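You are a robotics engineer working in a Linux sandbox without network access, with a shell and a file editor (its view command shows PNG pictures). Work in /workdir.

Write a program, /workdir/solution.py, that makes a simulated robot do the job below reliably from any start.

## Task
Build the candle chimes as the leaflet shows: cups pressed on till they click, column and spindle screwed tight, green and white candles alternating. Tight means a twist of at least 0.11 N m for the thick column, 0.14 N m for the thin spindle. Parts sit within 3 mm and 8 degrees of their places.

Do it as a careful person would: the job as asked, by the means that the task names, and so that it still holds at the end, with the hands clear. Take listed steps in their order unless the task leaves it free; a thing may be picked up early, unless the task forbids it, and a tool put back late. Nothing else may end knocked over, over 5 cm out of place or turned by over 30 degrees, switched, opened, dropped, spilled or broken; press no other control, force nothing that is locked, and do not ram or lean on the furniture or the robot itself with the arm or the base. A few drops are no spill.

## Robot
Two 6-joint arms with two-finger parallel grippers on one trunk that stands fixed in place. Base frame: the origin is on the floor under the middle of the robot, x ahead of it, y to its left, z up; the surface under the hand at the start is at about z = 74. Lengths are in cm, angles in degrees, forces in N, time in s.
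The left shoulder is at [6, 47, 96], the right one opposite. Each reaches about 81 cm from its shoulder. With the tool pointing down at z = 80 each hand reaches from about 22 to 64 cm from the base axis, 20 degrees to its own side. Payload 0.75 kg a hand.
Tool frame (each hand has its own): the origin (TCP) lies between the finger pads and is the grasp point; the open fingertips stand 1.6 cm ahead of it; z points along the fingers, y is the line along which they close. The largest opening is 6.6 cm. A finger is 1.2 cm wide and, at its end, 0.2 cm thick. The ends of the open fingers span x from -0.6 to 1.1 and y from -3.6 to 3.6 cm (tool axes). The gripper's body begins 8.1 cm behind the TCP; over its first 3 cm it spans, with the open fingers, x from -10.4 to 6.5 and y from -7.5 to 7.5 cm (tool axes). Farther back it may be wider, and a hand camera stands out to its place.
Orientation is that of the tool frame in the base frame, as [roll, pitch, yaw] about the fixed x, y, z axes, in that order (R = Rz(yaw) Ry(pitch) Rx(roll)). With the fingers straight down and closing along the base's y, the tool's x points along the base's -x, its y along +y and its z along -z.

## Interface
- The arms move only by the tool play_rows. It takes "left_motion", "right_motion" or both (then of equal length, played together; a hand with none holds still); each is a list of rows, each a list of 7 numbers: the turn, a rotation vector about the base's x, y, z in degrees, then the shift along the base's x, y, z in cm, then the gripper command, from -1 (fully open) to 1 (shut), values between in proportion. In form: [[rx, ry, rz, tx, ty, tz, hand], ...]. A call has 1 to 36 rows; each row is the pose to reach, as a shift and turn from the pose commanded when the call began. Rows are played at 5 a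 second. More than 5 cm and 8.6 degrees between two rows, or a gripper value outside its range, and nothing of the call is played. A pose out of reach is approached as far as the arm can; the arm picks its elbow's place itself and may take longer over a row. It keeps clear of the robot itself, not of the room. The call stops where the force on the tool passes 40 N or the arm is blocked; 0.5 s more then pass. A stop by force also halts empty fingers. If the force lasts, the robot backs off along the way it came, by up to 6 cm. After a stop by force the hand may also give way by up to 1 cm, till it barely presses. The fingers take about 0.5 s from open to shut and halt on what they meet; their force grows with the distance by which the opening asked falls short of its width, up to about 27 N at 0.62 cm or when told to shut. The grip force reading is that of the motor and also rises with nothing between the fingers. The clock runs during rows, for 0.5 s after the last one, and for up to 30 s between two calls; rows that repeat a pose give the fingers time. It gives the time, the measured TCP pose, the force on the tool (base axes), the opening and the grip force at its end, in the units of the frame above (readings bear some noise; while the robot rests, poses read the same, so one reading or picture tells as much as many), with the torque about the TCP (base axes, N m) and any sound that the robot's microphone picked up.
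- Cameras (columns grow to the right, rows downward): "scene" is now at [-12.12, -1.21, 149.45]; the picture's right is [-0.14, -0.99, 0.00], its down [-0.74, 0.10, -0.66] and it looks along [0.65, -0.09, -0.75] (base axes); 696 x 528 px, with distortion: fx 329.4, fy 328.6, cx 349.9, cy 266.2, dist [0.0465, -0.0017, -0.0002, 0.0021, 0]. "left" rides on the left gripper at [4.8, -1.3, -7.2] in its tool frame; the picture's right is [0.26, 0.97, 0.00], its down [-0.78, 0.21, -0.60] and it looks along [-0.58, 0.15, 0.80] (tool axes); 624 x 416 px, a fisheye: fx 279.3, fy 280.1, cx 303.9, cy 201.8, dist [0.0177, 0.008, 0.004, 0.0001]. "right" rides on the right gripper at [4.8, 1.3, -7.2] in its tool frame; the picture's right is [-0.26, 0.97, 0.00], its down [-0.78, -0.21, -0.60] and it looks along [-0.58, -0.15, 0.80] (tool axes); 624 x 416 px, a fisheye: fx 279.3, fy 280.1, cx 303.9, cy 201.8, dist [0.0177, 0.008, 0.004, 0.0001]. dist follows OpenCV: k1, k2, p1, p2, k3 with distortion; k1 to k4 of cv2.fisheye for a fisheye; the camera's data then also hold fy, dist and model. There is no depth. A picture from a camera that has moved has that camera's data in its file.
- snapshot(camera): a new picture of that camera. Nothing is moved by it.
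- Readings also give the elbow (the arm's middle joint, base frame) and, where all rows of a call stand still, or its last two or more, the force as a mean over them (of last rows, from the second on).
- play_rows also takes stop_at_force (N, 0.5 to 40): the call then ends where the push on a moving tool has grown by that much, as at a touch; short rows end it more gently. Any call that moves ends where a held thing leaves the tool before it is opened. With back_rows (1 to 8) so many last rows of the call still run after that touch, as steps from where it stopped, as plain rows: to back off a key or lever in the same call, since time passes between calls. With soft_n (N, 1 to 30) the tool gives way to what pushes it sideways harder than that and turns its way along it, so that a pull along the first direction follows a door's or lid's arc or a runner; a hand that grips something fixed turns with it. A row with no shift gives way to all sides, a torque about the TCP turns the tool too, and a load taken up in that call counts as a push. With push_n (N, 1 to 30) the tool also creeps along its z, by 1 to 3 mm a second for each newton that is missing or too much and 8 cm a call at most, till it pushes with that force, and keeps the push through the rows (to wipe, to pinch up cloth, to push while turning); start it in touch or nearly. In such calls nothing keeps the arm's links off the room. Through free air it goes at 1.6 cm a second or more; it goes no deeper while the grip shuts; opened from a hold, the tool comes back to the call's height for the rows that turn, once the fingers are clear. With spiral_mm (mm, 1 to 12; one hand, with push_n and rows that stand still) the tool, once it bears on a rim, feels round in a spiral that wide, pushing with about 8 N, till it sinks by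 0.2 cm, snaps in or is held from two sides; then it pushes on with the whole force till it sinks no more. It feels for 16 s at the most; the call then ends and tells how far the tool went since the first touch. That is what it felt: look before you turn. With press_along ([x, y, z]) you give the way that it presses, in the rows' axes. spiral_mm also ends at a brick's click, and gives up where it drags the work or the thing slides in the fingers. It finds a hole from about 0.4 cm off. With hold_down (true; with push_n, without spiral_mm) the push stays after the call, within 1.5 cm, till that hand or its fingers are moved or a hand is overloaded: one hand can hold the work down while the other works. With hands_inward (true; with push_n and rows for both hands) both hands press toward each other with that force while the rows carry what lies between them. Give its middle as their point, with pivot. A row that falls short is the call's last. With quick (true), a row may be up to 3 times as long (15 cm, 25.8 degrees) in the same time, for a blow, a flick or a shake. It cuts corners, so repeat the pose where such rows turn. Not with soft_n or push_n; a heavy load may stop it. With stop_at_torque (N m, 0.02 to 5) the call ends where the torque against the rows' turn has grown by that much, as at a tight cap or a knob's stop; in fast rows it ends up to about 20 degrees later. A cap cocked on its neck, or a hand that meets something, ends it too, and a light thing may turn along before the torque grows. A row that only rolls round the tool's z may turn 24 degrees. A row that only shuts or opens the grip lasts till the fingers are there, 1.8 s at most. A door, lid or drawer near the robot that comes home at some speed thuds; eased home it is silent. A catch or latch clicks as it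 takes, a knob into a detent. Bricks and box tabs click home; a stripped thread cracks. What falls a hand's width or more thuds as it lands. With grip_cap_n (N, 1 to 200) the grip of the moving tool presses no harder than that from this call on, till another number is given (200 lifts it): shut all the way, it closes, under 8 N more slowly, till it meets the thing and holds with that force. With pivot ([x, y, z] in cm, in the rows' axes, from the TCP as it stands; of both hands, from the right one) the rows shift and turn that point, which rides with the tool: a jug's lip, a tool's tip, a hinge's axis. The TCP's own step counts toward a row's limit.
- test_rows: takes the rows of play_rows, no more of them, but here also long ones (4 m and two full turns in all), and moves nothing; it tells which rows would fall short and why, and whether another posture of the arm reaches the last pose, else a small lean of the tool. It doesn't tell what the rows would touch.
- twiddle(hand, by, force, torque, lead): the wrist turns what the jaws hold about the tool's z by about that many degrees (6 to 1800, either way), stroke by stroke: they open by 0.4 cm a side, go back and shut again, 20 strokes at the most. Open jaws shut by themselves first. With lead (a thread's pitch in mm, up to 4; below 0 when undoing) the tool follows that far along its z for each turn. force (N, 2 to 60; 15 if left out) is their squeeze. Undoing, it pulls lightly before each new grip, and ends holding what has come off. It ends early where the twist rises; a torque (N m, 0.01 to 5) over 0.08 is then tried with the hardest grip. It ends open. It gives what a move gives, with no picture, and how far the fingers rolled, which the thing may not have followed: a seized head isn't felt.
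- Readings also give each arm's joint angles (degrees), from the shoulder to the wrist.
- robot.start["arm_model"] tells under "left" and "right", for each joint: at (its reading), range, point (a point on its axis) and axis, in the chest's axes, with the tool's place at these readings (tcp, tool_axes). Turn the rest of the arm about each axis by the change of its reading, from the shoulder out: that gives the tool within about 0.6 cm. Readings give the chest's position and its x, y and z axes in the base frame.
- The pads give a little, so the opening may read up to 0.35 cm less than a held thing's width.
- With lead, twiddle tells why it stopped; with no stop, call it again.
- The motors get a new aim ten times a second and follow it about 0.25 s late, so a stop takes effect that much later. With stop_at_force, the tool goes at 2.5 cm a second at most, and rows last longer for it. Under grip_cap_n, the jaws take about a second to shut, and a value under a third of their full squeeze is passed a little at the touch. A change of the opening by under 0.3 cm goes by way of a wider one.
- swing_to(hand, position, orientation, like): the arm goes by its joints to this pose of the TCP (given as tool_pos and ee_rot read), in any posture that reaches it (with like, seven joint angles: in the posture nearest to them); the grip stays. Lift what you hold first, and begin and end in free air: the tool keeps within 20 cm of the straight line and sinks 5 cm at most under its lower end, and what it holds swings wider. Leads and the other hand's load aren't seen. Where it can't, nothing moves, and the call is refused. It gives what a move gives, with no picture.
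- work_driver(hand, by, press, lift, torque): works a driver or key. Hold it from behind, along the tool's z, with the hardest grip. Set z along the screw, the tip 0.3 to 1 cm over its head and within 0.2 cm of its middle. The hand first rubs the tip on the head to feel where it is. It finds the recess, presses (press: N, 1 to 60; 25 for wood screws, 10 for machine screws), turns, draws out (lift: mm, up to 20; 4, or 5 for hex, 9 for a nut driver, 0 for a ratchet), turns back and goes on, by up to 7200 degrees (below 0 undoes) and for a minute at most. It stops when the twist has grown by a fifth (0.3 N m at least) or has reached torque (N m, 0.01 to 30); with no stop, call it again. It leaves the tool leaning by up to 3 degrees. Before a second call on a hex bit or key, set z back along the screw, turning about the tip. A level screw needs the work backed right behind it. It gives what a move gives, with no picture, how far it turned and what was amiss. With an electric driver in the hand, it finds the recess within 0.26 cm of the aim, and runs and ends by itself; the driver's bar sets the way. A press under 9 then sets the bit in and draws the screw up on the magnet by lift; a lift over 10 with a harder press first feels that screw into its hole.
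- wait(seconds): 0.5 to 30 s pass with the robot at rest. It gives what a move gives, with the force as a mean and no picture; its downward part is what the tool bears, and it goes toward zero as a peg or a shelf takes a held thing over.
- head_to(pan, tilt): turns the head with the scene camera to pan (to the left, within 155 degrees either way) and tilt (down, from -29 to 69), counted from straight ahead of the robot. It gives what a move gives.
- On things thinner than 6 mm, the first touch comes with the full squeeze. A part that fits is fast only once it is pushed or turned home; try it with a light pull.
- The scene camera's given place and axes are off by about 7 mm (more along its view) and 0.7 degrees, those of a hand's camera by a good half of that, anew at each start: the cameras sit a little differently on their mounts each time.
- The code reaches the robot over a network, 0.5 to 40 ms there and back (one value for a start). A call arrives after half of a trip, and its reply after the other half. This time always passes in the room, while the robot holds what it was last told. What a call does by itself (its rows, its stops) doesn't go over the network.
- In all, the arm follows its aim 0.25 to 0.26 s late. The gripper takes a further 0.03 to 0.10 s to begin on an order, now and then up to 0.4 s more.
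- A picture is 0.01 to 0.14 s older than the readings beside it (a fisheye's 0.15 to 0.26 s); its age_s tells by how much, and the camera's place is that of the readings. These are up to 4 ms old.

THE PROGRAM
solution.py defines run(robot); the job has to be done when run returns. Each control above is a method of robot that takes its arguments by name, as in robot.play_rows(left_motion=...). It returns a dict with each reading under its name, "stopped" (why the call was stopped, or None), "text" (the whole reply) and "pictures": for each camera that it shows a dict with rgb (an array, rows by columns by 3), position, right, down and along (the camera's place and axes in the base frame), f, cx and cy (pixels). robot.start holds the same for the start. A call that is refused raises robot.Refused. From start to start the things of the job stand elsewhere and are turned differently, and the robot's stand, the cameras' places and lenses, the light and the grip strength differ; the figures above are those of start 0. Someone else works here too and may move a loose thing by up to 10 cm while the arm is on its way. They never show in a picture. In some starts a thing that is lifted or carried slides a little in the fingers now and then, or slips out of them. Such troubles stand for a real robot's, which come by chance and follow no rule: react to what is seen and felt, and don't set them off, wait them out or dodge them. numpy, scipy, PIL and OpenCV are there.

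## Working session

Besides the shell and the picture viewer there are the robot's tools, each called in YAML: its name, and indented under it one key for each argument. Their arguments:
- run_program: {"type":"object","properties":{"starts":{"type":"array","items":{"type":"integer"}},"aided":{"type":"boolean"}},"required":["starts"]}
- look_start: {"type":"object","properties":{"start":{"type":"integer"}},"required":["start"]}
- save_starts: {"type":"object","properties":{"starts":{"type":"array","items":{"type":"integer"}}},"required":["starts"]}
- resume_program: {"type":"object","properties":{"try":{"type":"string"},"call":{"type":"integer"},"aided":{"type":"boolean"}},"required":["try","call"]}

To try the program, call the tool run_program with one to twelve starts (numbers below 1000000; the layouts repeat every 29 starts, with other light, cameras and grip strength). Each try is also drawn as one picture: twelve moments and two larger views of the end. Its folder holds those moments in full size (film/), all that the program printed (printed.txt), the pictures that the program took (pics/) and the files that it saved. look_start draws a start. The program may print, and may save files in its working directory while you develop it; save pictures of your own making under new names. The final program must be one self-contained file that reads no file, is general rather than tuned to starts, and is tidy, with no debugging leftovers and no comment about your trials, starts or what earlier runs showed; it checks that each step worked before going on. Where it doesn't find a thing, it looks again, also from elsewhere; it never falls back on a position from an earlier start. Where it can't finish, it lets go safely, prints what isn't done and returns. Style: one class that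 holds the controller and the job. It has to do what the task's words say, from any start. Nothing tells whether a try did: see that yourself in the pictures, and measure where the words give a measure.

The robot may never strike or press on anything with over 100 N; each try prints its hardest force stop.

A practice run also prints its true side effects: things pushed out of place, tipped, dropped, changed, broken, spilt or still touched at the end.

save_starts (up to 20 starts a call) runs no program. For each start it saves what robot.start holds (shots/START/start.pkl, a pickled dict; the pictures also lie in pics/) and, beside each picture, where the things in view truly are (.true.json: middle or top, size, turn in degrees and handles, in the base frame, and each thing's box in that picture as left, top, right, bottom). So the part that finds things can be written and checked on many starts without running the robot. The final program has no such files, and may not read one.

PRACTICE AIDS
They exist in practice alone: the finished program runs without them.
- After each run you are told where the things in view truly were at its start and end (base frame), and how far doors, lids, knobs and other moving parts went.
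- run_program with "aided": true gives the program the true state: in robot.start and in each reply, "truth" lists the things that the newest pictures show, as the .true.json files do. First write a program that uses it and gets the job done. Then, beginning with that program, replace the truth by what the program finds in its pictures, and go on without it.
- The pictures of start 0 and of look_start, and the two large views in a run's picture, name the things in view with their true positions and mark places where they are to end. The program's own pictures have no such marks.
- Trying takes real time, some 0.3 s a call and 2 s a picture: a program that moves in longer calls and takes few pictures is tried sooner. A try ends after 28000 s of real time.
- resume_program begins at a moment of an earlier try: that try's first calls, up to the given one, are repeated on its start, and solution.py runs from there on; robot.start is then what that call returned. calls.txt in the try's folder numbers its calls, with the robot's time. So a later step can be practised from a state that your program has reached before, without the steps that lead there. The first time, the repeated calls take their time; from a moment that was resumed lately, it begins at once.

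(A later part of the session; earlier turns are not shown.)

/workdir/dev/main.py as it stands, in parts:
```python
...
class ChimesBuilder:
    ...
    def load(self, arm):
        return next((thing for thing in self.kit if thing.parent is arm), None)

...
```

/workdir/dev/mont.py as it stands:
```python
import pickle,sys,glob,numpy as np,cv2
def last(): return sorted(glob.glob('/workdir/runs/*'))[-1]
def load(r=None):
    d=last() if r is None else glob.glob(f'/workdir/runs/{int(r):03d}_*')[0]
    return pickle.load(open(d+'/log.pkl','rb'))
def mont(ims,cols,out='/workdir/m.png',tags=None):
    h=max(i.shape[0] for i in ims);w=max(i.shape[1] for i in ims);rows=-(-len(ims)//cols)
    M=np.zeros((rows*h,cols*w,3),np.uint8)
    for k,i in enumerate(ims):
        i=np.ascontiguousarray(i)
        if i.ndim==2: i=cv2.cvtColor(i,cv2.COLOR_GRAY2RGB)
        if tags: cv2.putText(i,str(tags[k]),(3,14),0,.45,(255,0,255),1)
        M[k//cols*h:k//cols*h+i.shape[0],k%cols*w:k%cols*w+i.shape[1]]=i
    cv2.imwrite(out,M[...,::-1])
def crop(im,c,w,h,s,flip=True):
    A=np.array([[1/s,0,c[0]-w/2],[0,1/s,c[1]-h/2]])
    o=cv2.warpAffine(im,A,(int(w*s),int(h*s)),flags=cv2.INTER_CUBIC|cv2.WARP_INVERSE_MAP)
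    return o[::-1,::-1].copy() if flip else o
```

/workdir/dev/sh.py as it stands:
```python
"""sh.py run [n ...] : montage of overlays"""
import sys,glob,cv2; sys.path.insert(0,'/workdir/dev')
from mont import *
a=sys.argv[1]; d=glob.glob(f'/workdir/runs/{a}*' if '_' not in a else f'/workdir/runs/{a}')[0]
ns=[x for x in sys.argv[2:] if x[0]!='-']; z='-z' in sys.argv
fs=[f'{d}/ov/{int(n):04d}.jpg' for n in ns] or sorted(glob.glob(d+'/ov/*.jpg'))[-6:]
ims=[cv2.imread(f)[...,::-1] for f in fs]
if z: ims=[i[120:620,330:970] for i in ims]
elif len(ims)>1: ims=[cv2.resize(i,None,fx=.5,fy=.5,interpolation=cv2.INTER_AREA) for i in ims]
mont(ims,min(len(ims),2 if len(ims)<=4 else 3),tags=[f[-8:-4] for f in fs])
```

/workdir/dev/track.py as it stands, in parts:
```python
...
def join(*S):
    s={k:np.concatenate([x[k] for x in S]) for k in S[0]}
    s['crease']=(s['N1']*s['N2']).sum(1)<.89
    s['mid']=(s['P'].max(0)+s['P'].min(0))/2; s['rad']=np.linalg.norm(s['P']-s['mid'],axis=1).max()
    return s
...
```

```bash
cd /workdir; grep -E '##|>>|BAD' runs/031*/log.txt | cut -c1-190 | head -120
```

```text
5 ## sight 6s foot:0.97[ 38. -12.] cup:0.85[23.  6.] cup:0.94[33. 15.] cup:0.95[51.  8.] column:0.94[58. 24.] bar:0.86[ 35. -28.] spindle:0.90[ 23. -23.] bell:0.85[ 51. -27.] bell:0.94[ 51. 
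7 ## sight 0s cup:0.91[21. -4.] t=28
29 ## take right cup 1 tilt 10 w 2.0 [  66.65   38.35   90.85    8.42   56.73 -114.94] t=92
41 ## taken 1.92 [-0.   -0.21  0.11 -0.08  0.01  0.02] t=114
43 ## picked 1.92 [ 0.02 -0.22  0.11 -0.1   0.   -0.02] t=116
43 ## lower cup 1 on [ 27. -42.] t=116
47 ## lowered True [0.05 0.01 0.13] F [-1.6, 0.7, 27.3] [  11.07   12.14  142.65    4.54   35.37 -155.48] t=129
51 ## left False [-0.02  0.04  0.  ] cup 1 est [ 26.98 -41.96  75.4 ] yaw 0.0 lean 0.0 | true [26.8, -41.9, 75.4] -126.0 0 t=132
51 ## take left cup 2 tilt 0 w 2.0 [  68.07   36.28   94.31   -2.6    51.99 -114.49] t=132
62 ## taken 2.05 [ 0.22 -0.23 -0.35 -0.08 -0.06 -0.03] t=158
64 ## picked 2.05 [ 0.2  -0.56 -0.35 -0.04 -0.01 -0.04] t=160
64 ## lower cup 2 on [27. 20.] t=160
68 ## lowered True [ 0.07 -0.01  0.08] F [-0.9, -2.9, 15.7] [ 51.84  22.53 121.47  -1.75  38.81  48.51] t=172
72 ## left False [ 0.01 -0.02  0.  ] cup 2 est [27.01 19.98 75.4 ] yaw 0.0 lean 0.0 | true [26.3, 20.1, 75.4] 48.0 0 t=175
72 ## take right foot 1 tilt 0 w 0.53 [  48.69   40.35   86.28   -2.48   54.57 -115.4 ] t=175
84 ## taken 0.51 [ 0.12 -0.05 -0.09 -0.05 -0.04  0.  ] t=203
89 ## take left cup 3 tilt 0 w 2.0 [ 50.91  33.31 100.21  -2.69  48.99 -71.57] t=212
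100 ## taken 1.98 [ 0.52  0.16  0.13  0.09 -0.15  0.15] t=238
102 ## picked 1.98 [-0.24 -0.15  0.13  0.07  0.    0.1 ] t=239
102 ## lower cup 3 on foot 1 t=239
109   >> ['heard: snap']
110 ## lowered True [ 0.04 -0.02  0.  ] F [-0.7, 1.4, 15.0] [57.32 47.46 70.13 -1.7  64.41 29.56] t=252
111   >> ['heard: pop']
114 ## left True [0.03 0.03 0.03] cup 3 est [34.16  2.91 76.23] yaw 19.7 lean 0.2 | true [33.6, 3.0, 76.2] -44.0 0 t=256
114 ## take left cup 2 tilt 0 w 2.0 [ 53.23  22.18 122.17  -2.68  38.19 -99.15] t=256
116   fit BAD sc 0.28 sur 0.2 vis 1.00 d 25 [ 0.01 -0.1  -0.01 -0.01  0.01 -0.02] cup 3 est [34.16  2.91 76.24] yaw 19.7 lean 0.2 | true [33.6, 3.0, 76.2] -44.0 0
119   fit BAD sc 0.31 sur 0.2 vis 0.75 d 23 [ 0.01 -0.01 -0.   -0.02  0.06  0.  ] cup 3 est [34.15  2.9  76.24] yaw 19.8 lean 0.2 | true [33.6, 3.0, 76.2] -44.0 0
122 ## taken 1.92 [-0.31 -0.05  0.2  -0.07  0.09 -0.1 ] t=270
124   fit BAD sc 0.23 sur 0.1 vis 1.00 d 24 [-0.01 -0.01  0.   -0.02  0.1   0.05] cup 3 est [34.15  2.9  76.24] yaw 19.8 lean 0.2 | true [33.6, 3.0, 76.2] -44.0 0
124 ## picked 1.92 [-0.36 -0.14  0.2  -0.03  0.02 -0.08] t=272
124 ## lower cup 2 on foot 1 t=272
136   >> ['heard: snap']
137 ## lowered True [-0.07 -0.01 -0.02] F [-5.7, 10.3, 17.2] [65.54 45.04 75.29 -2.3  61.86 67.69] t=293
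141 ## left True [-0.03 -0.   -0.03] cup 2 est [27.17  0.37 76.17] yaw 19.4 lean 0.9 | true [26.6, 0.5, 76.2] -154.0 0 t=297
141 ## take left cup 4 tilt 20 w 2.0 [ 38.47  52.66  63.6    7.84  48.17 -30.15] t=297
150 ## taken 2.05 [-0.19  0.18  0.05  0.03  0.08 -0.01] t=312
151 ## lose cup 4 est [52.01  7.6  77.81] yaw -0.3 lean 0.2 | true [51.5, 7.9, 75.4] -72.0 0 t=314
152   >> ['stopped in row 1 (left hand): the held thing left the tool; the commanded pose is now the measured one']
155 ## sight 1s cup:0.97[52.  7.] t=318
157 ## take left cup 4 tilt 20 w 2.0 [ 38.63  52.58  63.81   7.57  47.9  -29.82] t=321
164 ## taken 1.98 [-0.11  0.19 -0.28  0.04  0.09  0.03] t=333
166 ## picked 1.92 [-0.28  0.32 -0.28  0.06  0.01 -0.01] t=335
166 ## lower cup 4 on foot 1 t=335
172   >> ['heard: snap']
173 ## lowered True [ 0.02  0.   -0.01] F [-13.1, 28.9, 16.0] [ 65.72  46.77  73.99   1.41  41.63 -10.95] t=346
177 ## left True [ 0.   -0.01  0.02] cup 4 est [29.6  -6.58 76.22] yaw 19.1 lean 0.1 | true [29.1, -6.5, 76.2] -92.0 0 t=350
177 ## take right cup 1 tilt 0 w 2.0 [  15.46    8.41  149.18   -2.93   23.73 -129.15] t=350
190 ## taken 2.02 [-0.49 -0.24  0.34 -0.08  0.19  0.02] t=376
192 ## picked 2.02 [ 0.56 -0.73  0.33 -0.1   0.   -0.08] t=378
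192 ## lower cup 1 on foot 1 t=378
205   >> ['heard: snap']
206 ## lowered True [ 0.03  0.04 -0.01] F [-0.5, 0.3, 17.2] [55.16 48.1  69.02 -1.67 63.78 55.12] t=401
207   >> ['heard: pop']
210 ## left True [0.03 0.01 0.11] cup 1 est [36.6  -4.13 76.31] yaw 18.8 lean 0.2 | true [36.1, -4.0, 76.3] 86.0 0 t=405
210 ## take left column 1 tilt 30 w 2.05 [ 23.68  41.24  87.1    5.91  24.57 -15.93] t=405
219 ## taken 2.11 [-0.17 -0.02  0.31  0.02  0.15  0.04] t=427
221 ## picked 2.11 [-0.05  0.02  0.31 -0.01  0.02  0.04] t=429
221 ## lower column 1 on [ 27. -14.] t=429
224 ## lowered True [-0.11  0.13 -0.03] F [-8.4, 19.4, 7.0] [ 65.54  57.21  54.94  23.31  49.49 -56.02] t=438
228 ## left False [-0.12  0.12  0.  ] column 1 est [ 26.88 -13.88  77.8 ] yaw 0.0 lean 0.0 | true [26.4, -13.9, 77.8] -75.0 0 t=442
228 ## take right column 1 tilt 0 w 2.05 [  59.07   26.44  109.97   -2.38   44.77 -115.92] t=442
239 ## taken 2.05 [ 0.19 -0.31  0.39 -0.06  0.    0.02] t=469
241 ## picked 2.05 [ 0.35  0.07  0.39 -0.02 -0.01  0.01] t=470
241 ## lower column 1 on foot 1 t=470
248   fit BAD sc 0.27 sur 0.0 vis 0.06 d 17 [ 0.02  0.01  0.02 -0.   -0.01 -0.01] cup 4 est [29.62 -6.58 76.19] yaw 18.8 lean 0.1 | true [29.1, -6.5, 76.2] -92.0 0
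255 ## lowered True [0.11 0.03 0.61] F [-1.5, -3.3, 10.5] [  61.34   43.89   71.5    -2.64   65.63 -154.34] t=488
257 ## roll {'stop_at_torque': 0.09} True q6 162 [0.04, 0.07, 0.03] 2.05 t=494
266 ## roll {'stop_at_torque': 0.09} True q6 162 [0.07, 0.04, 0.02] 2.05 t=507
278 ## roll {'stop_at_torque': 0.09} True q6 162 [-0.28, -0.05, 0.07] 2.08 t=523
286   >> ['stopped in row 6 (right hand): the torque grew by the amount asked; the commanded pose is now the measured one']
286 ## roll {'stop_at_torque': 0.09} False q6 -56 [-0.21, 0.28, -0.28] 2.11 t=534
297   >> ['stopped in row 3 (right hand): the torque grew by the amount asked; the commanded pose is now the measured one']
297 ## roll {'stop_at_torque': 0.16999999999999998} False q6 -153 [0.3, -0.12, -0.05] 2.08 t=546
301 ## left True [ 0.03  0.   -0.03] column 1 est [31.88 -2.68 79.17] yaw 16.2 lean 0.3 | true [31.3, -2.5, 79.2] -14.0 0 t=549
301 ## take right bar 1 tilt 10 w 1.77 [ 33.73  25.11 117.37  -1.    41.18  58.19] t=549
311 ## taken 1.76 [-0.15 -0.04 -0.    0.03  0.09 -0.02] t=571
313 ## picked 1.76 [ 0.95 -0.39 -0.24  0.03 -0.01 -0.02] t=573
313 ## lower bar 1 on column 1 t=573
318   fit BAD sc 0.33 sur 0.3 vis 0.81 d 17 [-0.    0.01  0.03 -0.    0.    0.04] cup 1 est [36.44 -5.1  76.31] yaw 16.2 lean 0.2 | true [35.9, -5.0, 76.3] 84.0 0
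323 ## lowered True [0.08 0.01 0.07] F [1.3, 0.2, 8.3] [ 57.7   36.66  79.87   7.64  58.9  -48.38] t=590
327 ## left True [ 0.04  0.02 -0.01] bar 1 est [31.88 -2.59 82.44] yaw -73.8 lean 0.5 | true [31.3, -2.5, 82.5] 107.0 0 t=594
327 ## take right spindle 1 tilt 0 w 2.05 [  53.64   19.12  131.61   -2.07   30.57 -121.55] t=594
338 ## taken 2.08 [ 0.15  0.05 -0.49  0.04 -0.05  0.02] t=610
340 ## picked 2.08 [ 0.17 -0.1  -0.49  0.06 -0.   -0.02] t=612
340 ## lower spindle 1 on column 1 t=612
349   fit BAD sc 0.19 sur 3.1 vis 0.63 d 12 [ 0.17  0.09  0.49  0.02  0.03 -0.01] bar 1 est [31.84 -2.62 82.43] yaw -73.6 lean 0.7 | true [31.3, -2.5, 82.5] 112.0 0
349 ## lowered True [ 0.03 -0.    0.65] F [0.4, -0.2, 14.5] [  61.17   38.06   73.19   -2.98   69.18 -154.14] t=625
351 ## roll {'stop_at_torque': 0.09} True q6 162 [0.27, 0.06, -0.01] 1.98 t=631
363 ## roll {'stop_at_torque': 0.09} True q6 162 [-0.11, 0.12, 0.09] 1.95 t=647
374 ## roll {'stop_at_torque': 0.09} True q6 163 [0.12, -0.21, 0.08] 1.95 t=663
383 ## roll {'stop_at_torque': 0.09} True q6 162 [-0.06, 0.1, 0.08] 1.98 t=676
392 ## roll {'stop_at_torque': 0.09} True q6 162 [0.25, -0.03, 0.06] 1.95 t=688
403 ## roll {'stop_at_torque': 0.09} True q6 162 [-0.16, 0.24, 0.02] 1.98 t=703
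412   >> ['stopped in row 7 (right hand): the torque grew by the amount asked; the commanded pose is now the measured one']
412 ## roll {'stop_at_torque': 0.09} False q6 147 [-0.22, 0.28, -0.15] 1.95 t=717
418   fit BAD sc 0.15 sur 9.3 vis 0.53 d 11 [ -0.24   0.08 -11.21   0.04   0.01  -0.05] bar 1 est [32.14 -4.32 82.37] yaw -74.5 lean 1.0 | true [31.7, -4.2, 82.5] 83.0 0
418   fit BAD sc 0.27 sur 0.0 vis 0.16 d 19 [ 0.  0.  0.  0. -0. -0.] cup 4 est [29.24 -8.68 76.19] yaw 10.0 lean 0.1 | true [28.5, -8.4, 76.2] -104.0 0
422   >> ['stopped in row 3 (right hand): the torque grew by the amount asked; the commanded pose is now the measured one']
422 ## roll {'stop_at_torque': 0.2} False q6 -128 [0.24, -0.16, 0.04] 2.08 t=728
426   fit BAD sc 0.14 sur 2.9 vis 0.86 d 20 [-0.03  0.18 -4.12  0.05 -0.06 -0.06] bar 1 est [32.17 -4.34 82.37] yaw -77.7 lean 1.1 | true [31.7, -4.3, 82.5] 70.0 0
426   fit BAD sc 0.31 sur 0.1 vis 0.28 d 26 [ 0.02 -0.07  0.01 -0.01 -0.01 -0.  ] column 1 est [32.24 -4.4  79.17] yaw 10.0 lean 0.2 | true [31.7, -4.3, 79.2] -47.0 0
426 ## left True [-0.    0.    0.01] spindle 1 est [32.21 -4.4  86.45] yaw 6.3 lean 0.3 t=732
426 ## take right bell 2 tilt 0 w 3.25 [  33.7    53.11   63.36   -2.57   64.77 -156.16] t=732
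437 ## taken 3.2 [ 0.29 -0.1   0.02 -0.06 -0.07 -0.08] t=748
439 ## picked 3.2 [ 0.26  0.17  0.02 -0.02 -0.01 -0.12] t=750
439 ## lower bell 2 on bar 1 t=750
443   fit BAD sc 0.26 sur 10.0 vis 0.32 d 15 [ -0.01  -0.23 -10.74  -0.04   0.02  -0.03] bar 1 est [32.17 -4.38 82.37] yaw -81.3 lean 1.1 | true [31.7, -4.3, 82.5] 70.0 0
443   fit BAD sc 0.26 sur 0.7 vis 0.33 d 15 [ -0.39   0.45 -10.36  -0.09   0.01  -0.05] bar 1 est [32.15 -4.35 82.37] yaw -81.5 lean 1.1 | true [31.7, -4.3, 82.5] 70.0 0
443 ## lose bar 1 est [32.15 -4.35 82.37] yaw -81.5 lean 1.1 | true [31.7, -4.3, 82.5] 70.0 0 t=768
444 ## lower bell 2 on bar 1 t=770
450   fit BAD sc 0.00 sur 0.1 vis 0.08 d 19 [-0.02  0.04  0.    0.01  0.   -0.  ] column 1 est [32.3  -4.36 79.18] yaw 6.3 lean 0.3 | true [31.7, -4.3, 79.2] -47.0 0
450   fit BAD sc 0.30 sur 1.3 vis 0.25 d 14 [ 0.   -0.01  7.76  0.19 -0.04  0.  ] bar 1 est [31.57 -4.71 82.37] yaw -84.5 lean 1.1 | true [31.7, -4.3, 82.5] 70.0 0
454   fit BAD sc 0.09 sur 0.1 vis 0.23 d 18 [ 0.01  0.1  -0.   -0.02  0.   -0.  ] column 1 est [32.3  -4.36 79.18] yaw 6.3 lean 0.3 | true [31.7, -4.3, 79.2] -47.0 0
456   fit BAD sc 0.14 sur 0.3 vis 0.06 d 20 [0.01 0.08 0.   0.02 0.   0.01] column 1 est [32.29 -4.36 79.18] yaw 6.3 lean 0.3 | true [31.7, -4.3, 79.2] -47.0 0
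456   fit BAD sc 0.22 sur 6.1 vis 0.55 d 15 [ 0.   -0.01 -8.54  1.    1.13  0.  ] bar 1 est [33.4  -6.24 82.37] yaw -75.3 lean 1.1 | true [31.7, -4.3, 82.5] 70.0 0
456 ## lose bar 1 est [33.4  -6.24 82.37] yaw -75.3 lean 1.1 | true [31.7, -4.3, 82.5] 70.0 0 t=785
457 ## lower bell 2 on bar 1 t=787
457 ## lowered False [-1.56 -0.38  5.14] F [0.2, -1.1, -7.4] [ 62.32  39.94  62.05  -2.59  79.38 152.39] t=787
457 ## lower bell 2 on [ 47. -10.] t=787
459   fit BAD sc 0.10 sur 0.1 vis 0.07 d 24 [ 0.02 -0.   -0.02 -0.02  0.01 -0.01] cup 2 est [28.19 -1.14 76.17] yaw 6.4 lean 0.2 | true [27.5, -1.1, 76.2] -167.0 0
```

```bash
cd /workdir; cat > dev/rt.py <<'E'
import sys,glob,os,numpy as np
for d in glob.glob(f'/workdir/runs/{sys.argv[1]}*'):
    T={int(l.split()[0]):float(l.split()[1]) for l in open(d+'/calls.txt')}
    R=np.array([(int(f[-8:-4]),T[int(f[-8:-4])],os.path.getmtime(f)) for f in sorted(glob.glob(d+'/ov/*.pkl'))]); D=np.diff(R,axis=0)
    print(d,'per call, per sim s, per picture',np.linalg.lstsq(np.c_[D[:,:2],np.ones(len(D))],D[:,2],rcond=None)[0].round(2), D.sum(0))
    if len(sys.argv)>2: print(' | '.join('%d %.0f %.0f'%tuple(x) for x in D[:60]))
E
python dev/rt.py 030 1; python dev/rt.py 031 1; python dev/rt.py 024; python dev/rt.py 027; uptime; ps aux --sort=-%cpu | head -4; df -h /workdir | tail -1
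```

```text
/workdir/runs/030_start2 per call, per sim s, per picture [-4.58  1.26  7.71] [29.         87.5        78.07761455]
2 14 16 | 2 6 8 | 2 4 4 | 4 17 12 | 2 3 3 | 2 5 4 | 2 4 4 | 2 3 3 | 2 6 5 | 3 13 8 | 2 3 3 | 2 4 3 | 2 5 4
/workdir/runs/031_start2 per call, per sim s, per picture [0.9  1.82 0.69] [ 499.          944.7        2247.37189913]
2 13 28 | 2 6 16 | 2 4 10 | 4 17 32 | 2 3 8 | 2 5 11 | 2 4 9 | 2 3 9 | 2 6 13 | 4 14 26 | 3 13 28 | 3 3 6 | 8 9 19 | 3 10 28 | 5 6 13 | 5 19 32 | 3 3 5 | 5 6 10 | 3 10 20 | 5 6 12 | 4 20 34 | 4 4 9 | 9 13 31 | 4 18 33 | 3 3 7 | 6 7 16 | 2 6 16 | 3 3 8 | 3 4 11 | 4 4 9 | 2 8 15 | 3 3 7 | 5 6 14 | 3 9 27 | 3 3 9 | 7 9 25 | 4 4 11 | 2 7 15 | 3 3 8 | 9 11 22 | 2 3 8 | 2 6 15 | 3 3 8 | 4 4 12 | 2 6 18 | 2 2 6 | 3 4 13 | 4 4 9 | 4 17 28 | 3 3 6 | 8 9 18 | 3 10 28 | 4 4 12 | 7 9 24 | 4 4 10 | 3 16 27 | 3 3 7 | 5 5 12 | 2 7 19 | 5 6 14
/workdir/runs/024_start18 per call, per sim s, per picture [0. 0. 0.] [0. 0. 0.]
/workdir/runs/027_start18 per call, per sim s, per picture [0.23 0.71 0.9 ] [ 69.         102.5        101.50057745]
 04:07:44 up  2:22,  0 users,  load average: 0.08, 0.11, 0.09
USER       PID %CPU %MEM    VSZ   RSS TTY      STAT START   TIME COMMAND
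root      2970  0.6  0.0      0     0 ?        I    03:13   0:20 [kdamond.0]
root         1  0.3  0.3  65276 13084 ?        S<Ll 01:45   0:31 /process_api --firecracker-init --addr 0.0.0.0:2024 --max-ws-buffer-size 32768 --block-local-connections --log-vsock-port 5002 --control-vsock-port 5001 --listen-vsock-port 2024 --tcp-readiness-only --auth-required
/dev/vda        252G  2.2G   80G   3% /
```

```bash
cd /workdir; ls -l --time-style=full-iso runs/029*/tour.pkl; grep settle runs/031*/log.txt | awk '{print $3}' | sort | uniq -c; grep -E 'settle|##' runs/031*/log.txt | sed -n '/^349/,/^426/p' | cut -c1-150;  python - <<'E'
import pickle,numpy as np
np.set_printoptions(precision=2,suppress=True,linewidth=200)
C=pickle.load(open('/workdir/runs/031_start2/calls.pkl','rb'))
def show(a,b,names):
    for n,k,kw,r in C[a-1:b]:
        h='left' if 'left_motion' in kw else 'right'
        print(n,k[:4],'%.1f'%r['time'],*( (len(kw[h+'_motion']),np.array(kw[h+'_motion'][-1])[2:]) if k=='play_rows' else ()),np.array(r[h+'_tool_pos']),r[h+'_force'],r[h+'_opening'],[(t['centre'],t['yaw']) for t in r['truth'] if t['name'] in names],r.get('heard') or '')
show(108,113,());show(204,209,());show(402,426,('chimes foot','bell bar'))
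E
```

```text
-rw-r--r-- 1 agent agent 13204710 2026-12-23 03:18:38.592987018 +0000 runs/029_start2/tour.pkl
-rw-r--r-- 1 agent agent 13204842 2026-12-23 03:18:37.536987065 +0000 runs/029_start7/tour.pkl
      1 0
     20 1
     12 2
      9 3
      5 4
      6 5
349 ## lowered True [ 0.03 -0.    0.65] F [0.4, -0.2, 14.5] [  61.17   38.06   73.19   -2.98   69.18 -154.14] t=625
351 ## roll {'stop_at_torque': 0.09} True q6 162 [0.27, 0.06, -0.01] 1.98 t=631
360   settle 4 [ 0.13  0.25 -0.05 -0.15  0.05 -0.07]
363 ## roll {'stop_at_torque': 0.09} True q6 162 [-0.11, 0.12, 0.09] 1.95 t=647
371   settle 3 [-0.19  0.09  0.25 -0.01 -0.01  0.02]
374 ## roll {'stop_at_torque': 0.09} True q6 163 [0.12, -0.21, 0.08] 1.95 t=663
380   settle 1 [-0.05  0.15  0.41  0.01 -0.02 -0.11]
383 ## roll {'stop_at_torque': 0.09} True q6 162 [-0.06, 0.1, 0.08] 1.98 t=676
389   settle 1 [ 0.09  0.13 -0.34 -0.07  0.04  0.02]
392 ## roll {'stop_at_torque': 0.09} True q6 162 [0.25, -0.03, 0.06] 1.95 t=688
400   settle 3 [ 0.18  0.02 -0.07 -0.01  0.07 -0.06]
403 ## roll {'stop_at_torque': 0.09} True q6 162 [-0.16, 0.24, 0.02] 1.98 t=703
409   settle 1 [ 0.13  0.07 -0.23  0.03 -0.04  0.06]
412 ## roll {'stop_at_torque': 0.09} False q6 147 [-0.22, 0.28, -0.15] 1.95 t=717
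420   settle 2 [ 0.19 -0.27 -0.07  0.01  0.05  0.02]
422 ## roll {'stop_at_torque': 0.2} False q6 -128 [0.24, -0.16, 0.04] 2.08 t=728
426 ## left True [-0.    0.    0.01] spindle 1 est [32.21 -4.4  86.45] yaw 6.3 lean 0.3 t=732
108 play 249.4 3 [ 0.08 -0.63  0.72 -2.79  1.  ] [34.49  3.46 79.16] [1.0, 0.1, 2.9] 1.98 [] 
109 play 252.0 10 [-0.11  0.02  0.   -1.99  1.  ] [34.54  3.5  78.04] [-0.7, 1.4, 15.0] 1.95 [] snapTraceback (most recent call last):
  File "<stdin>", line 8, in <module>
  File "<stdin>", line 7, in show
KeyError: 'time'
```

```bash
cd /workdir; python dev/sh.py 031 110 210 349 418 -z
```

```text
(no output)
```

View /workdir/m.png

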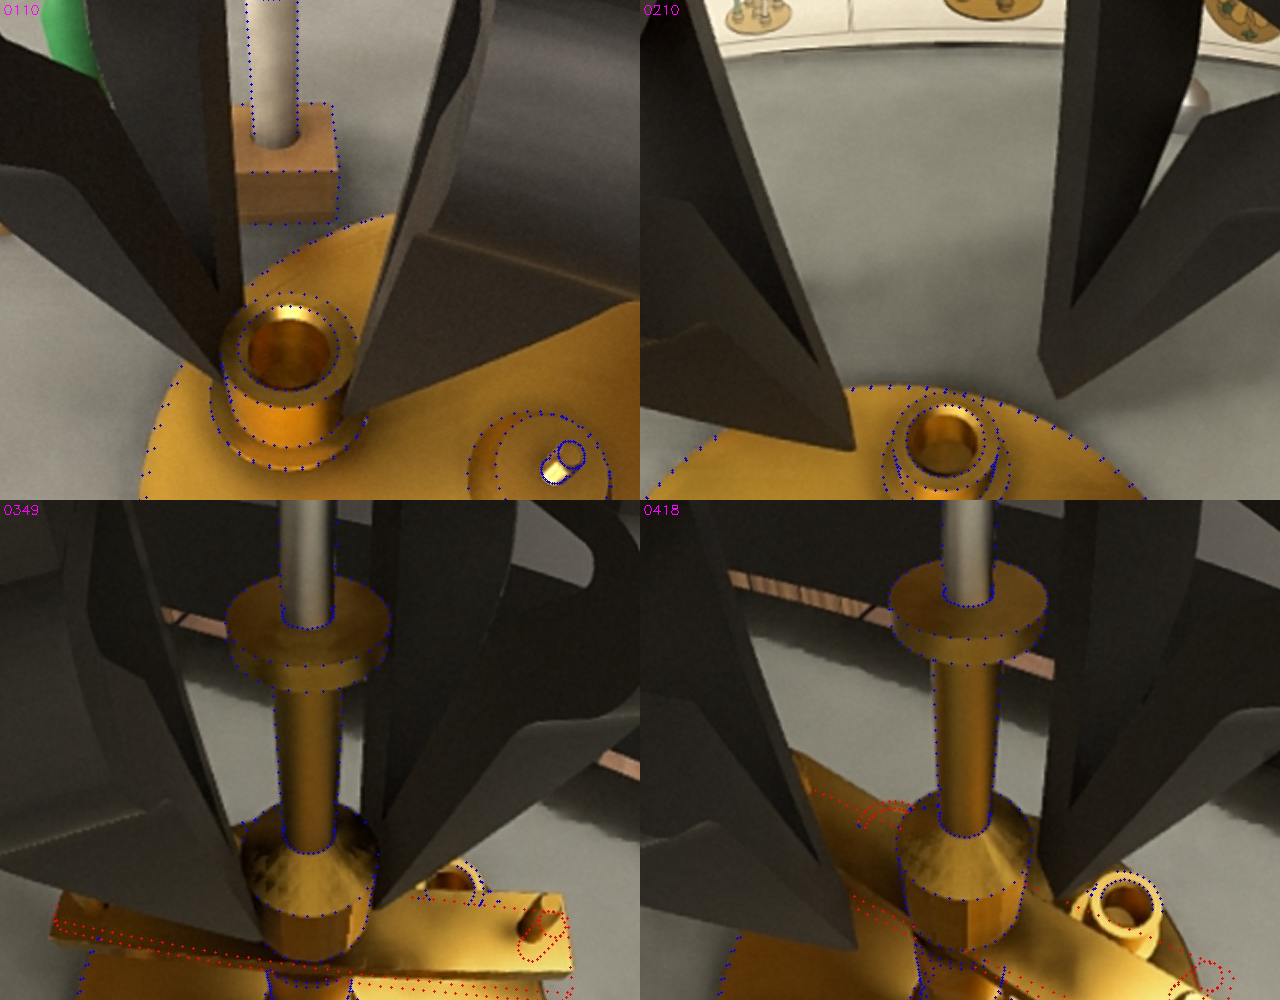

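```bash
cd /workdir; cat > dev/cl.py <<'E'
"""cl.py run a b [names]"""
import pickle,numpy as np,sys,glob
np.set_printoptions(precision=2,suppress=True,linewidth=200)
a=sys.argv[1]; d=glob.glob(f'/workdir/runs/{a}*' if '_' not in a else f'/workdir/runs/{a}')[0]
C=pickle.load(open(d+'/calls.pkl','rb')); h='right'
for n,k,kw,r in C:
    if k=='play_rows': h='left' if 'left_motion' in kw else 'right'
    if int(sys.argv[2])<=n<=int(sys.argv[3]) and k!='snapshot':
        print(n,k[:4],'%.1f'%r['time'],*( (len(kw[h+'_motion']),np.array(kw[h+'_motion'][-1])[2:]) if k=='play_rows' else ()),np.array(r[h+'_tool_pos']),r[h+'_force'],r[h+'_ft_torque'][2],r[h+'_opening'],*[(t['centre'],t['yaw'],t['tilt']) for t in r.get('truth',[]) if any(x in t['name'] for x in sys.argv[4:])],r.get('heard') or '')
E
python dev/cl.py 031 109 113;python dev/cl.py 031 205 209; python dev/cl.py 031 346 358 foot bar;  python dev/cl.py 031 402 426 foot bar
```

```text
109 play 252.0 10 [-0.11  0.02  0.   -1.99  1.  ] [34.54  3.5  78.04] [-0.7, 1.4, 15.0] 0.08 1.95 snap
111 play 253.1 1 [ 0.29  0.37 -0.39  2.15  1.  ] [34.52  3.52 78.01] [-4.9, 6.8, -1.5] -0.03 1.92 pop
112 play 254.0 2 [-0.   -0.02  0.02 -0.03 -0.07] [34.56  3.5  77.93] [7.4, -10.5, -1.8] -0.01 3.52 
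113 play 255.6 5 [ 0.17  0.25 -0.27  4.36 -0.07] [34.55  3.7  80.84] [-0.9, 0.4, -8.2] 0.03 3.52 
205 play 401.0 10 [ 0.24 -0.41 -0.47 -4.24  1.  ] [36.53 -4.05 77.95] [-0.5, 0.3, 17.2] -0.03 2.02 snap
207 play 402.2 1 [0.19 0.39 0.33 2.2  1.  ] [36.5  -4.08 77.97] [-7.9, -11.7, 1.4] 0.0 2.02 pop
208 play 403.1 2 [-0.   -0.03 -0.03  0.02 -0.1 ] [36.56 -4.12 78.08] [-6.1, -9.9, -1.0] 0.03 3.62 
209 play 404.6 5 [-0.29  0.28  0.13  4.46 -0.1 ] [36.69 -4.21 81.02] [-1.0, -1.2, -6.9] 0.0 3.62 
346 play 622.6 3 [ 0.31 -0.15  0.06 -0.14  1.  ] [31.42 -2.87 85.64] [9.1, 17.6, -3.0] -0.03 2.08 ([31.3, -2.5, 75.1], 107.0, 0) ([31.3, -2.5, 82.5], 107.0, 0) 
348 play 625.1 7 [-0.18 -0.03 -0.39 -3.45  1.  ] [31.44 -2.79 85.12] [0.4, -0.2, 14.5] -0.08 1.98 ([31.3, -2.5, 75.1], 107.0, 0) ([31.3, -2.5, 82.5], 112.0, 0) 
350 play 628.6 7 [-158.37    0.      0.     -0.      1.  ] [31.63 -2.54 85.07] [0.9, 1.8, 8.4] -0.01 1.98 ([31.3, -2.5, 75.1], 107.0, 0) ([31.3, -2.5, 82.5], 111.0, 0) 
351 play 630.6 7 [-158.37    0.      0.      0.      1.  ] [31.57 -2.85 84.98] [3.3, 5.4, 14.8] -0.01 1.98 ([31.3, -2.5, 75.1], 107.0, 0) ([31.3, -2.5, 82.5], 111.0, 0) 
352 play 631.3 1 [0.4  0.43 0.2  1.82 1.  ] [31.56 -2.86 84.97] [0.4, 2.0, -0.6] 0.04 1.98 ([31.3, -2.5, 75.1], 107.0, 0) ([31.3, -2.5, 82.5], 111.0, 0) 
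353 play 632.2 2 [-0.4  -0.01 -0.01 -0.01 -0.08] [31.58 -2.84 84.91] [4.5, 11.4, -0.8] -0.04 3.58 ([31.3, -2.5, 75.1], 107.0, 0) ([31.3, -2.5, 82.5], 111.0, 0) 
354 play 634.2 7 [162.65   0.     0.     0.    -0.08] [31.63 -2.98 84.88] [6.4, 11.4, -0.1] -0.02 3.58 ([31.3, -2.5, 75.1], 107.0, 0) ([31.3, -2.5, 82.5], 111.0, 0) 
355 play 636.1 7 [162.65   0.     0.     0.    -0.08] [31.65 -3.01 84.89] [-5.2, -8.3, -2.4] 0.03 3.58 ([31.3, -2.5, 75.1], 107.0, 0) ([31.3, -2.5, 82.5], 111.0, 0) 
357 play 637.8 3 [-0.22 -0.32  0.07 -0.84 -0.08] [31.49 -2.99 84.86] [-7.9, -15.0, -0.1] 0.04 3.58 ([31.3, -2.5, 75.1], 107.0, 0) ([31.3, -2.5, 82.5], 111.0, 0) 
358 play 638.9 3 [-0.61 -0.02  0.04  0.06 -0.08] [31.48 -2.92 84.97] [-7.9, -16.0, 0.2] 0.08 3.58 ([31.3, -2.5, 75.1], 107.0, 0) ([31.3, -2.5, 82.5], 111.0, 0) 
402 play 700.5 7 [-162.43    0.      0.     -0.      1.  ] [31.89 -3.91 84.74] [5.3, 4.5, 0.5] -0.01 1.98 ([31.5, -4.0, 75.1], 99.0, 0) ([31.5, -4.0, 82.5], 101.0, 0) 
403 play 702.8 7 [-162.43    0.      0.      0.      1.  ] [31.86 -4.37 84.71] [3.2, 1.0, 3.8] 0.02 1.98 ([31.6, -4.0, 75.1], 100.0, 0) ([31.6, -4.0, 82.5], 101.0, 0) 
404 play 703.6 1 [ 0.14  0.25 -0.47 -0.09  1.  ] [31.86 -4.38 84.71] [1.5, 3.5, 1.2] -0.03 1.98 ([31.6, -4.0, 75.1], 100.0, 0) ([31.6, -4.0, 82.5], 101.0, 0) 
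405 play 704.5 2 [-0.4  -0.   -0.01  0.   -0.08] [31.85 -4.49 84.74] [-4.8, -9.5, -4.6] 0.01 3.58 ([31.6, -4.0, 75.1], 100.0, 0) ([31.6, -4.0, 82.5], 101.0, 0) 
406 play 706.4 7 [162.79   0.     0.    -0.    -0.08] [31.95 -4.45 84.76] [4.8, 10.2, 0.6] -0.07 3.58 ([31.6, -4.0, 75.1], 100.0, 0) ([31.6, -4.0, 82.5], 101.0, 0) 
407 play 708.4 7 [162.79  -0.     0.     0.    -0.08] [31.94 -4.46 84.77] [-2.1, -1.8, -2.2] -0.01 3.58 ([31.6, -4.0, 75.1], 100.0, 0) ([31.6, -4.0, 82.5], 101.0, 0) 
409 play 710.1 3 [-0.34 -0.33  0.35  0.75 -0.08] [31.72 -4.19 84.57] [9.3, 17.1, -3.3] 0.0 3.58 ([31.6, -4.0, 75.1], 100.0, 0) ([31.6, -4.0, 82.5], 101.0, 0) 
410 play 711.0 2 [-0.1   0.19 -0.16 -0.9   1.  ] [31.79 -4.21 84.57] [-1.3, -0.9, -0.2] 0.03 2.05 ([31.6, -4.0, 75.1], 100.0, 0) ([31.6, -4.0, 82.5], 101.0, 0) 
411 play 713.7 7 [-162.6    0.     0.     0.     1. ] [32.01 -4.25 84.54] [-0.8, -3.6, -0.9] 0.02 1.95 ([31.7, -4.2, 75.1], 98.0, 0) ([31.7, -4.2, 82.5], 99.0, 0) 
412 play 716.8 7 [-162.6    0.     0.     0.     1. ] [31.98 -4.52 84.5 ] [4.3, 6.6, 4.1] -0.15 1.95 ([31.6, -4.2, 75.1], 98.0, 0) ([31.7, -4.2, 82.5], 83.0, 0) 
413 play 717.5 1 [0. 0. 0. 0. 1.] [31.98 -4.52 84.5 ] [2.7, 5.4, 3.3] -0.13 1.95 ([31.6, -4.2, 75.1], 98.0, 0) ([31.7, -4.2, 82.5], 83.0, 0) 
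414 play 718.4 2 [ 0.2   0.    0.   -0.   -0.08] [32.01 -4.49 84.49] [2.8, 4.8, 0.1] -0.06 3.55 ([31.6, -4.2, 75.1], 98.0, 0) ([31.7, -4.2, 82.5], 83.0, 0) 
415 swin 719.1 [32.02 -4.53 84.49] [-2.0, -2.6, -1.7] -0.04 3.55 ([31.6, -4.2, 75.1], 98.0, 0) ([31.7, -4.2, 82.5], 83.0, 0) 
416 play 721.1 7 [154.79   0.     0.     0.    -0.08] [32.11 -4.61 84.46] [3.4, 3.5, 0.7] -0.04 3.55 ([31.6, -4.2, 75.1], 98.0, 0) ([31.7, -4.2, 82.5], 83.0, 0) 
417 play 723.0 7 [154.79   0.     0.     0.    -0.08] [32.15 -4.63 84.48] [-2.7, -3.2, -2.1] 0.0 3.55 ([31.6, -4.2, 75.1], 98.0, 0) ([31.7, -4.2, 82.5], 83.0, 0) 
419 play 724.7 3 [-0.98 -0.46  0.05  0.85 -0.08] [31.81 -4.72 84.54] [9.1, 16.2, -2.7] 0.01 3.55 ([31.6, -4.2, 75.1], 98.0, 0) ([31.7, -4.2, 82.5], 83.0, 0) 
420 play 725.8 3 [ 0.42  0.07 -0.17 -1.65 -0.08] [31.76 -4.68 84.51] [-8.4, -13.5, 0.2] -0.02 3.55 ([31.6, -4.2, 75.1], 98.0, 0) ([31.7, -4.2, 82.5], 83.0, 0) 
421 play 726.7 2 [-0.2   0.15 -0.07  0.8   1.  ] [31.72 -4.65 84.51] [-2.7, -1.6, 0.6] -0.01 2.02 ([31.6, -4.2, 75.1], 98.0, 0) ([31.7, -4.2, 82.5], 83.0, 0) 
422 play 727.9 7 [-162.58    0.      0.     -0.      1.  ] [31.54 -4.54 84.51] [-5.3, -7.1, 0.1] 0.04 2.08 ([31.7, -4.3, 75.1], 97.0, 0) ([31.7, -4.3, 82.5], 70.0, 0) 
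423 play 728.6 1 [0. 0. 0. 0. 1.] [31.54 -4.55 84.51] [1.3, 4.4, 1.8] -0.04 2.02 ([31.7, -4.3, 75.1], 97.0, 0) ([31.7, -4.3, 82.5], 70.0, 0) 
424 play 729.6 2 [ 0.7  -0.   -0.01 -0.   -0.1 ] [31.59 -4.53 84.5 ] [3.2, 5.1, 1.1] -0.06 3.62 ([31.7, -4.3, 75.1], 97.0, 0) ([31.7, -4.3, 82.5], 70.0, 0) 
425 play 732.1 10 [-0.75  0.2  -0.31 10.84 -0.1 ] [31.88 -4.91 93.82] [-0.7, -0.7, -7.0] 0.03 3.62 ([31.7, -4.3, 75.1], 97.0, 0) ([31.7, -4.3, 82.5], 70.0, 0) 
```

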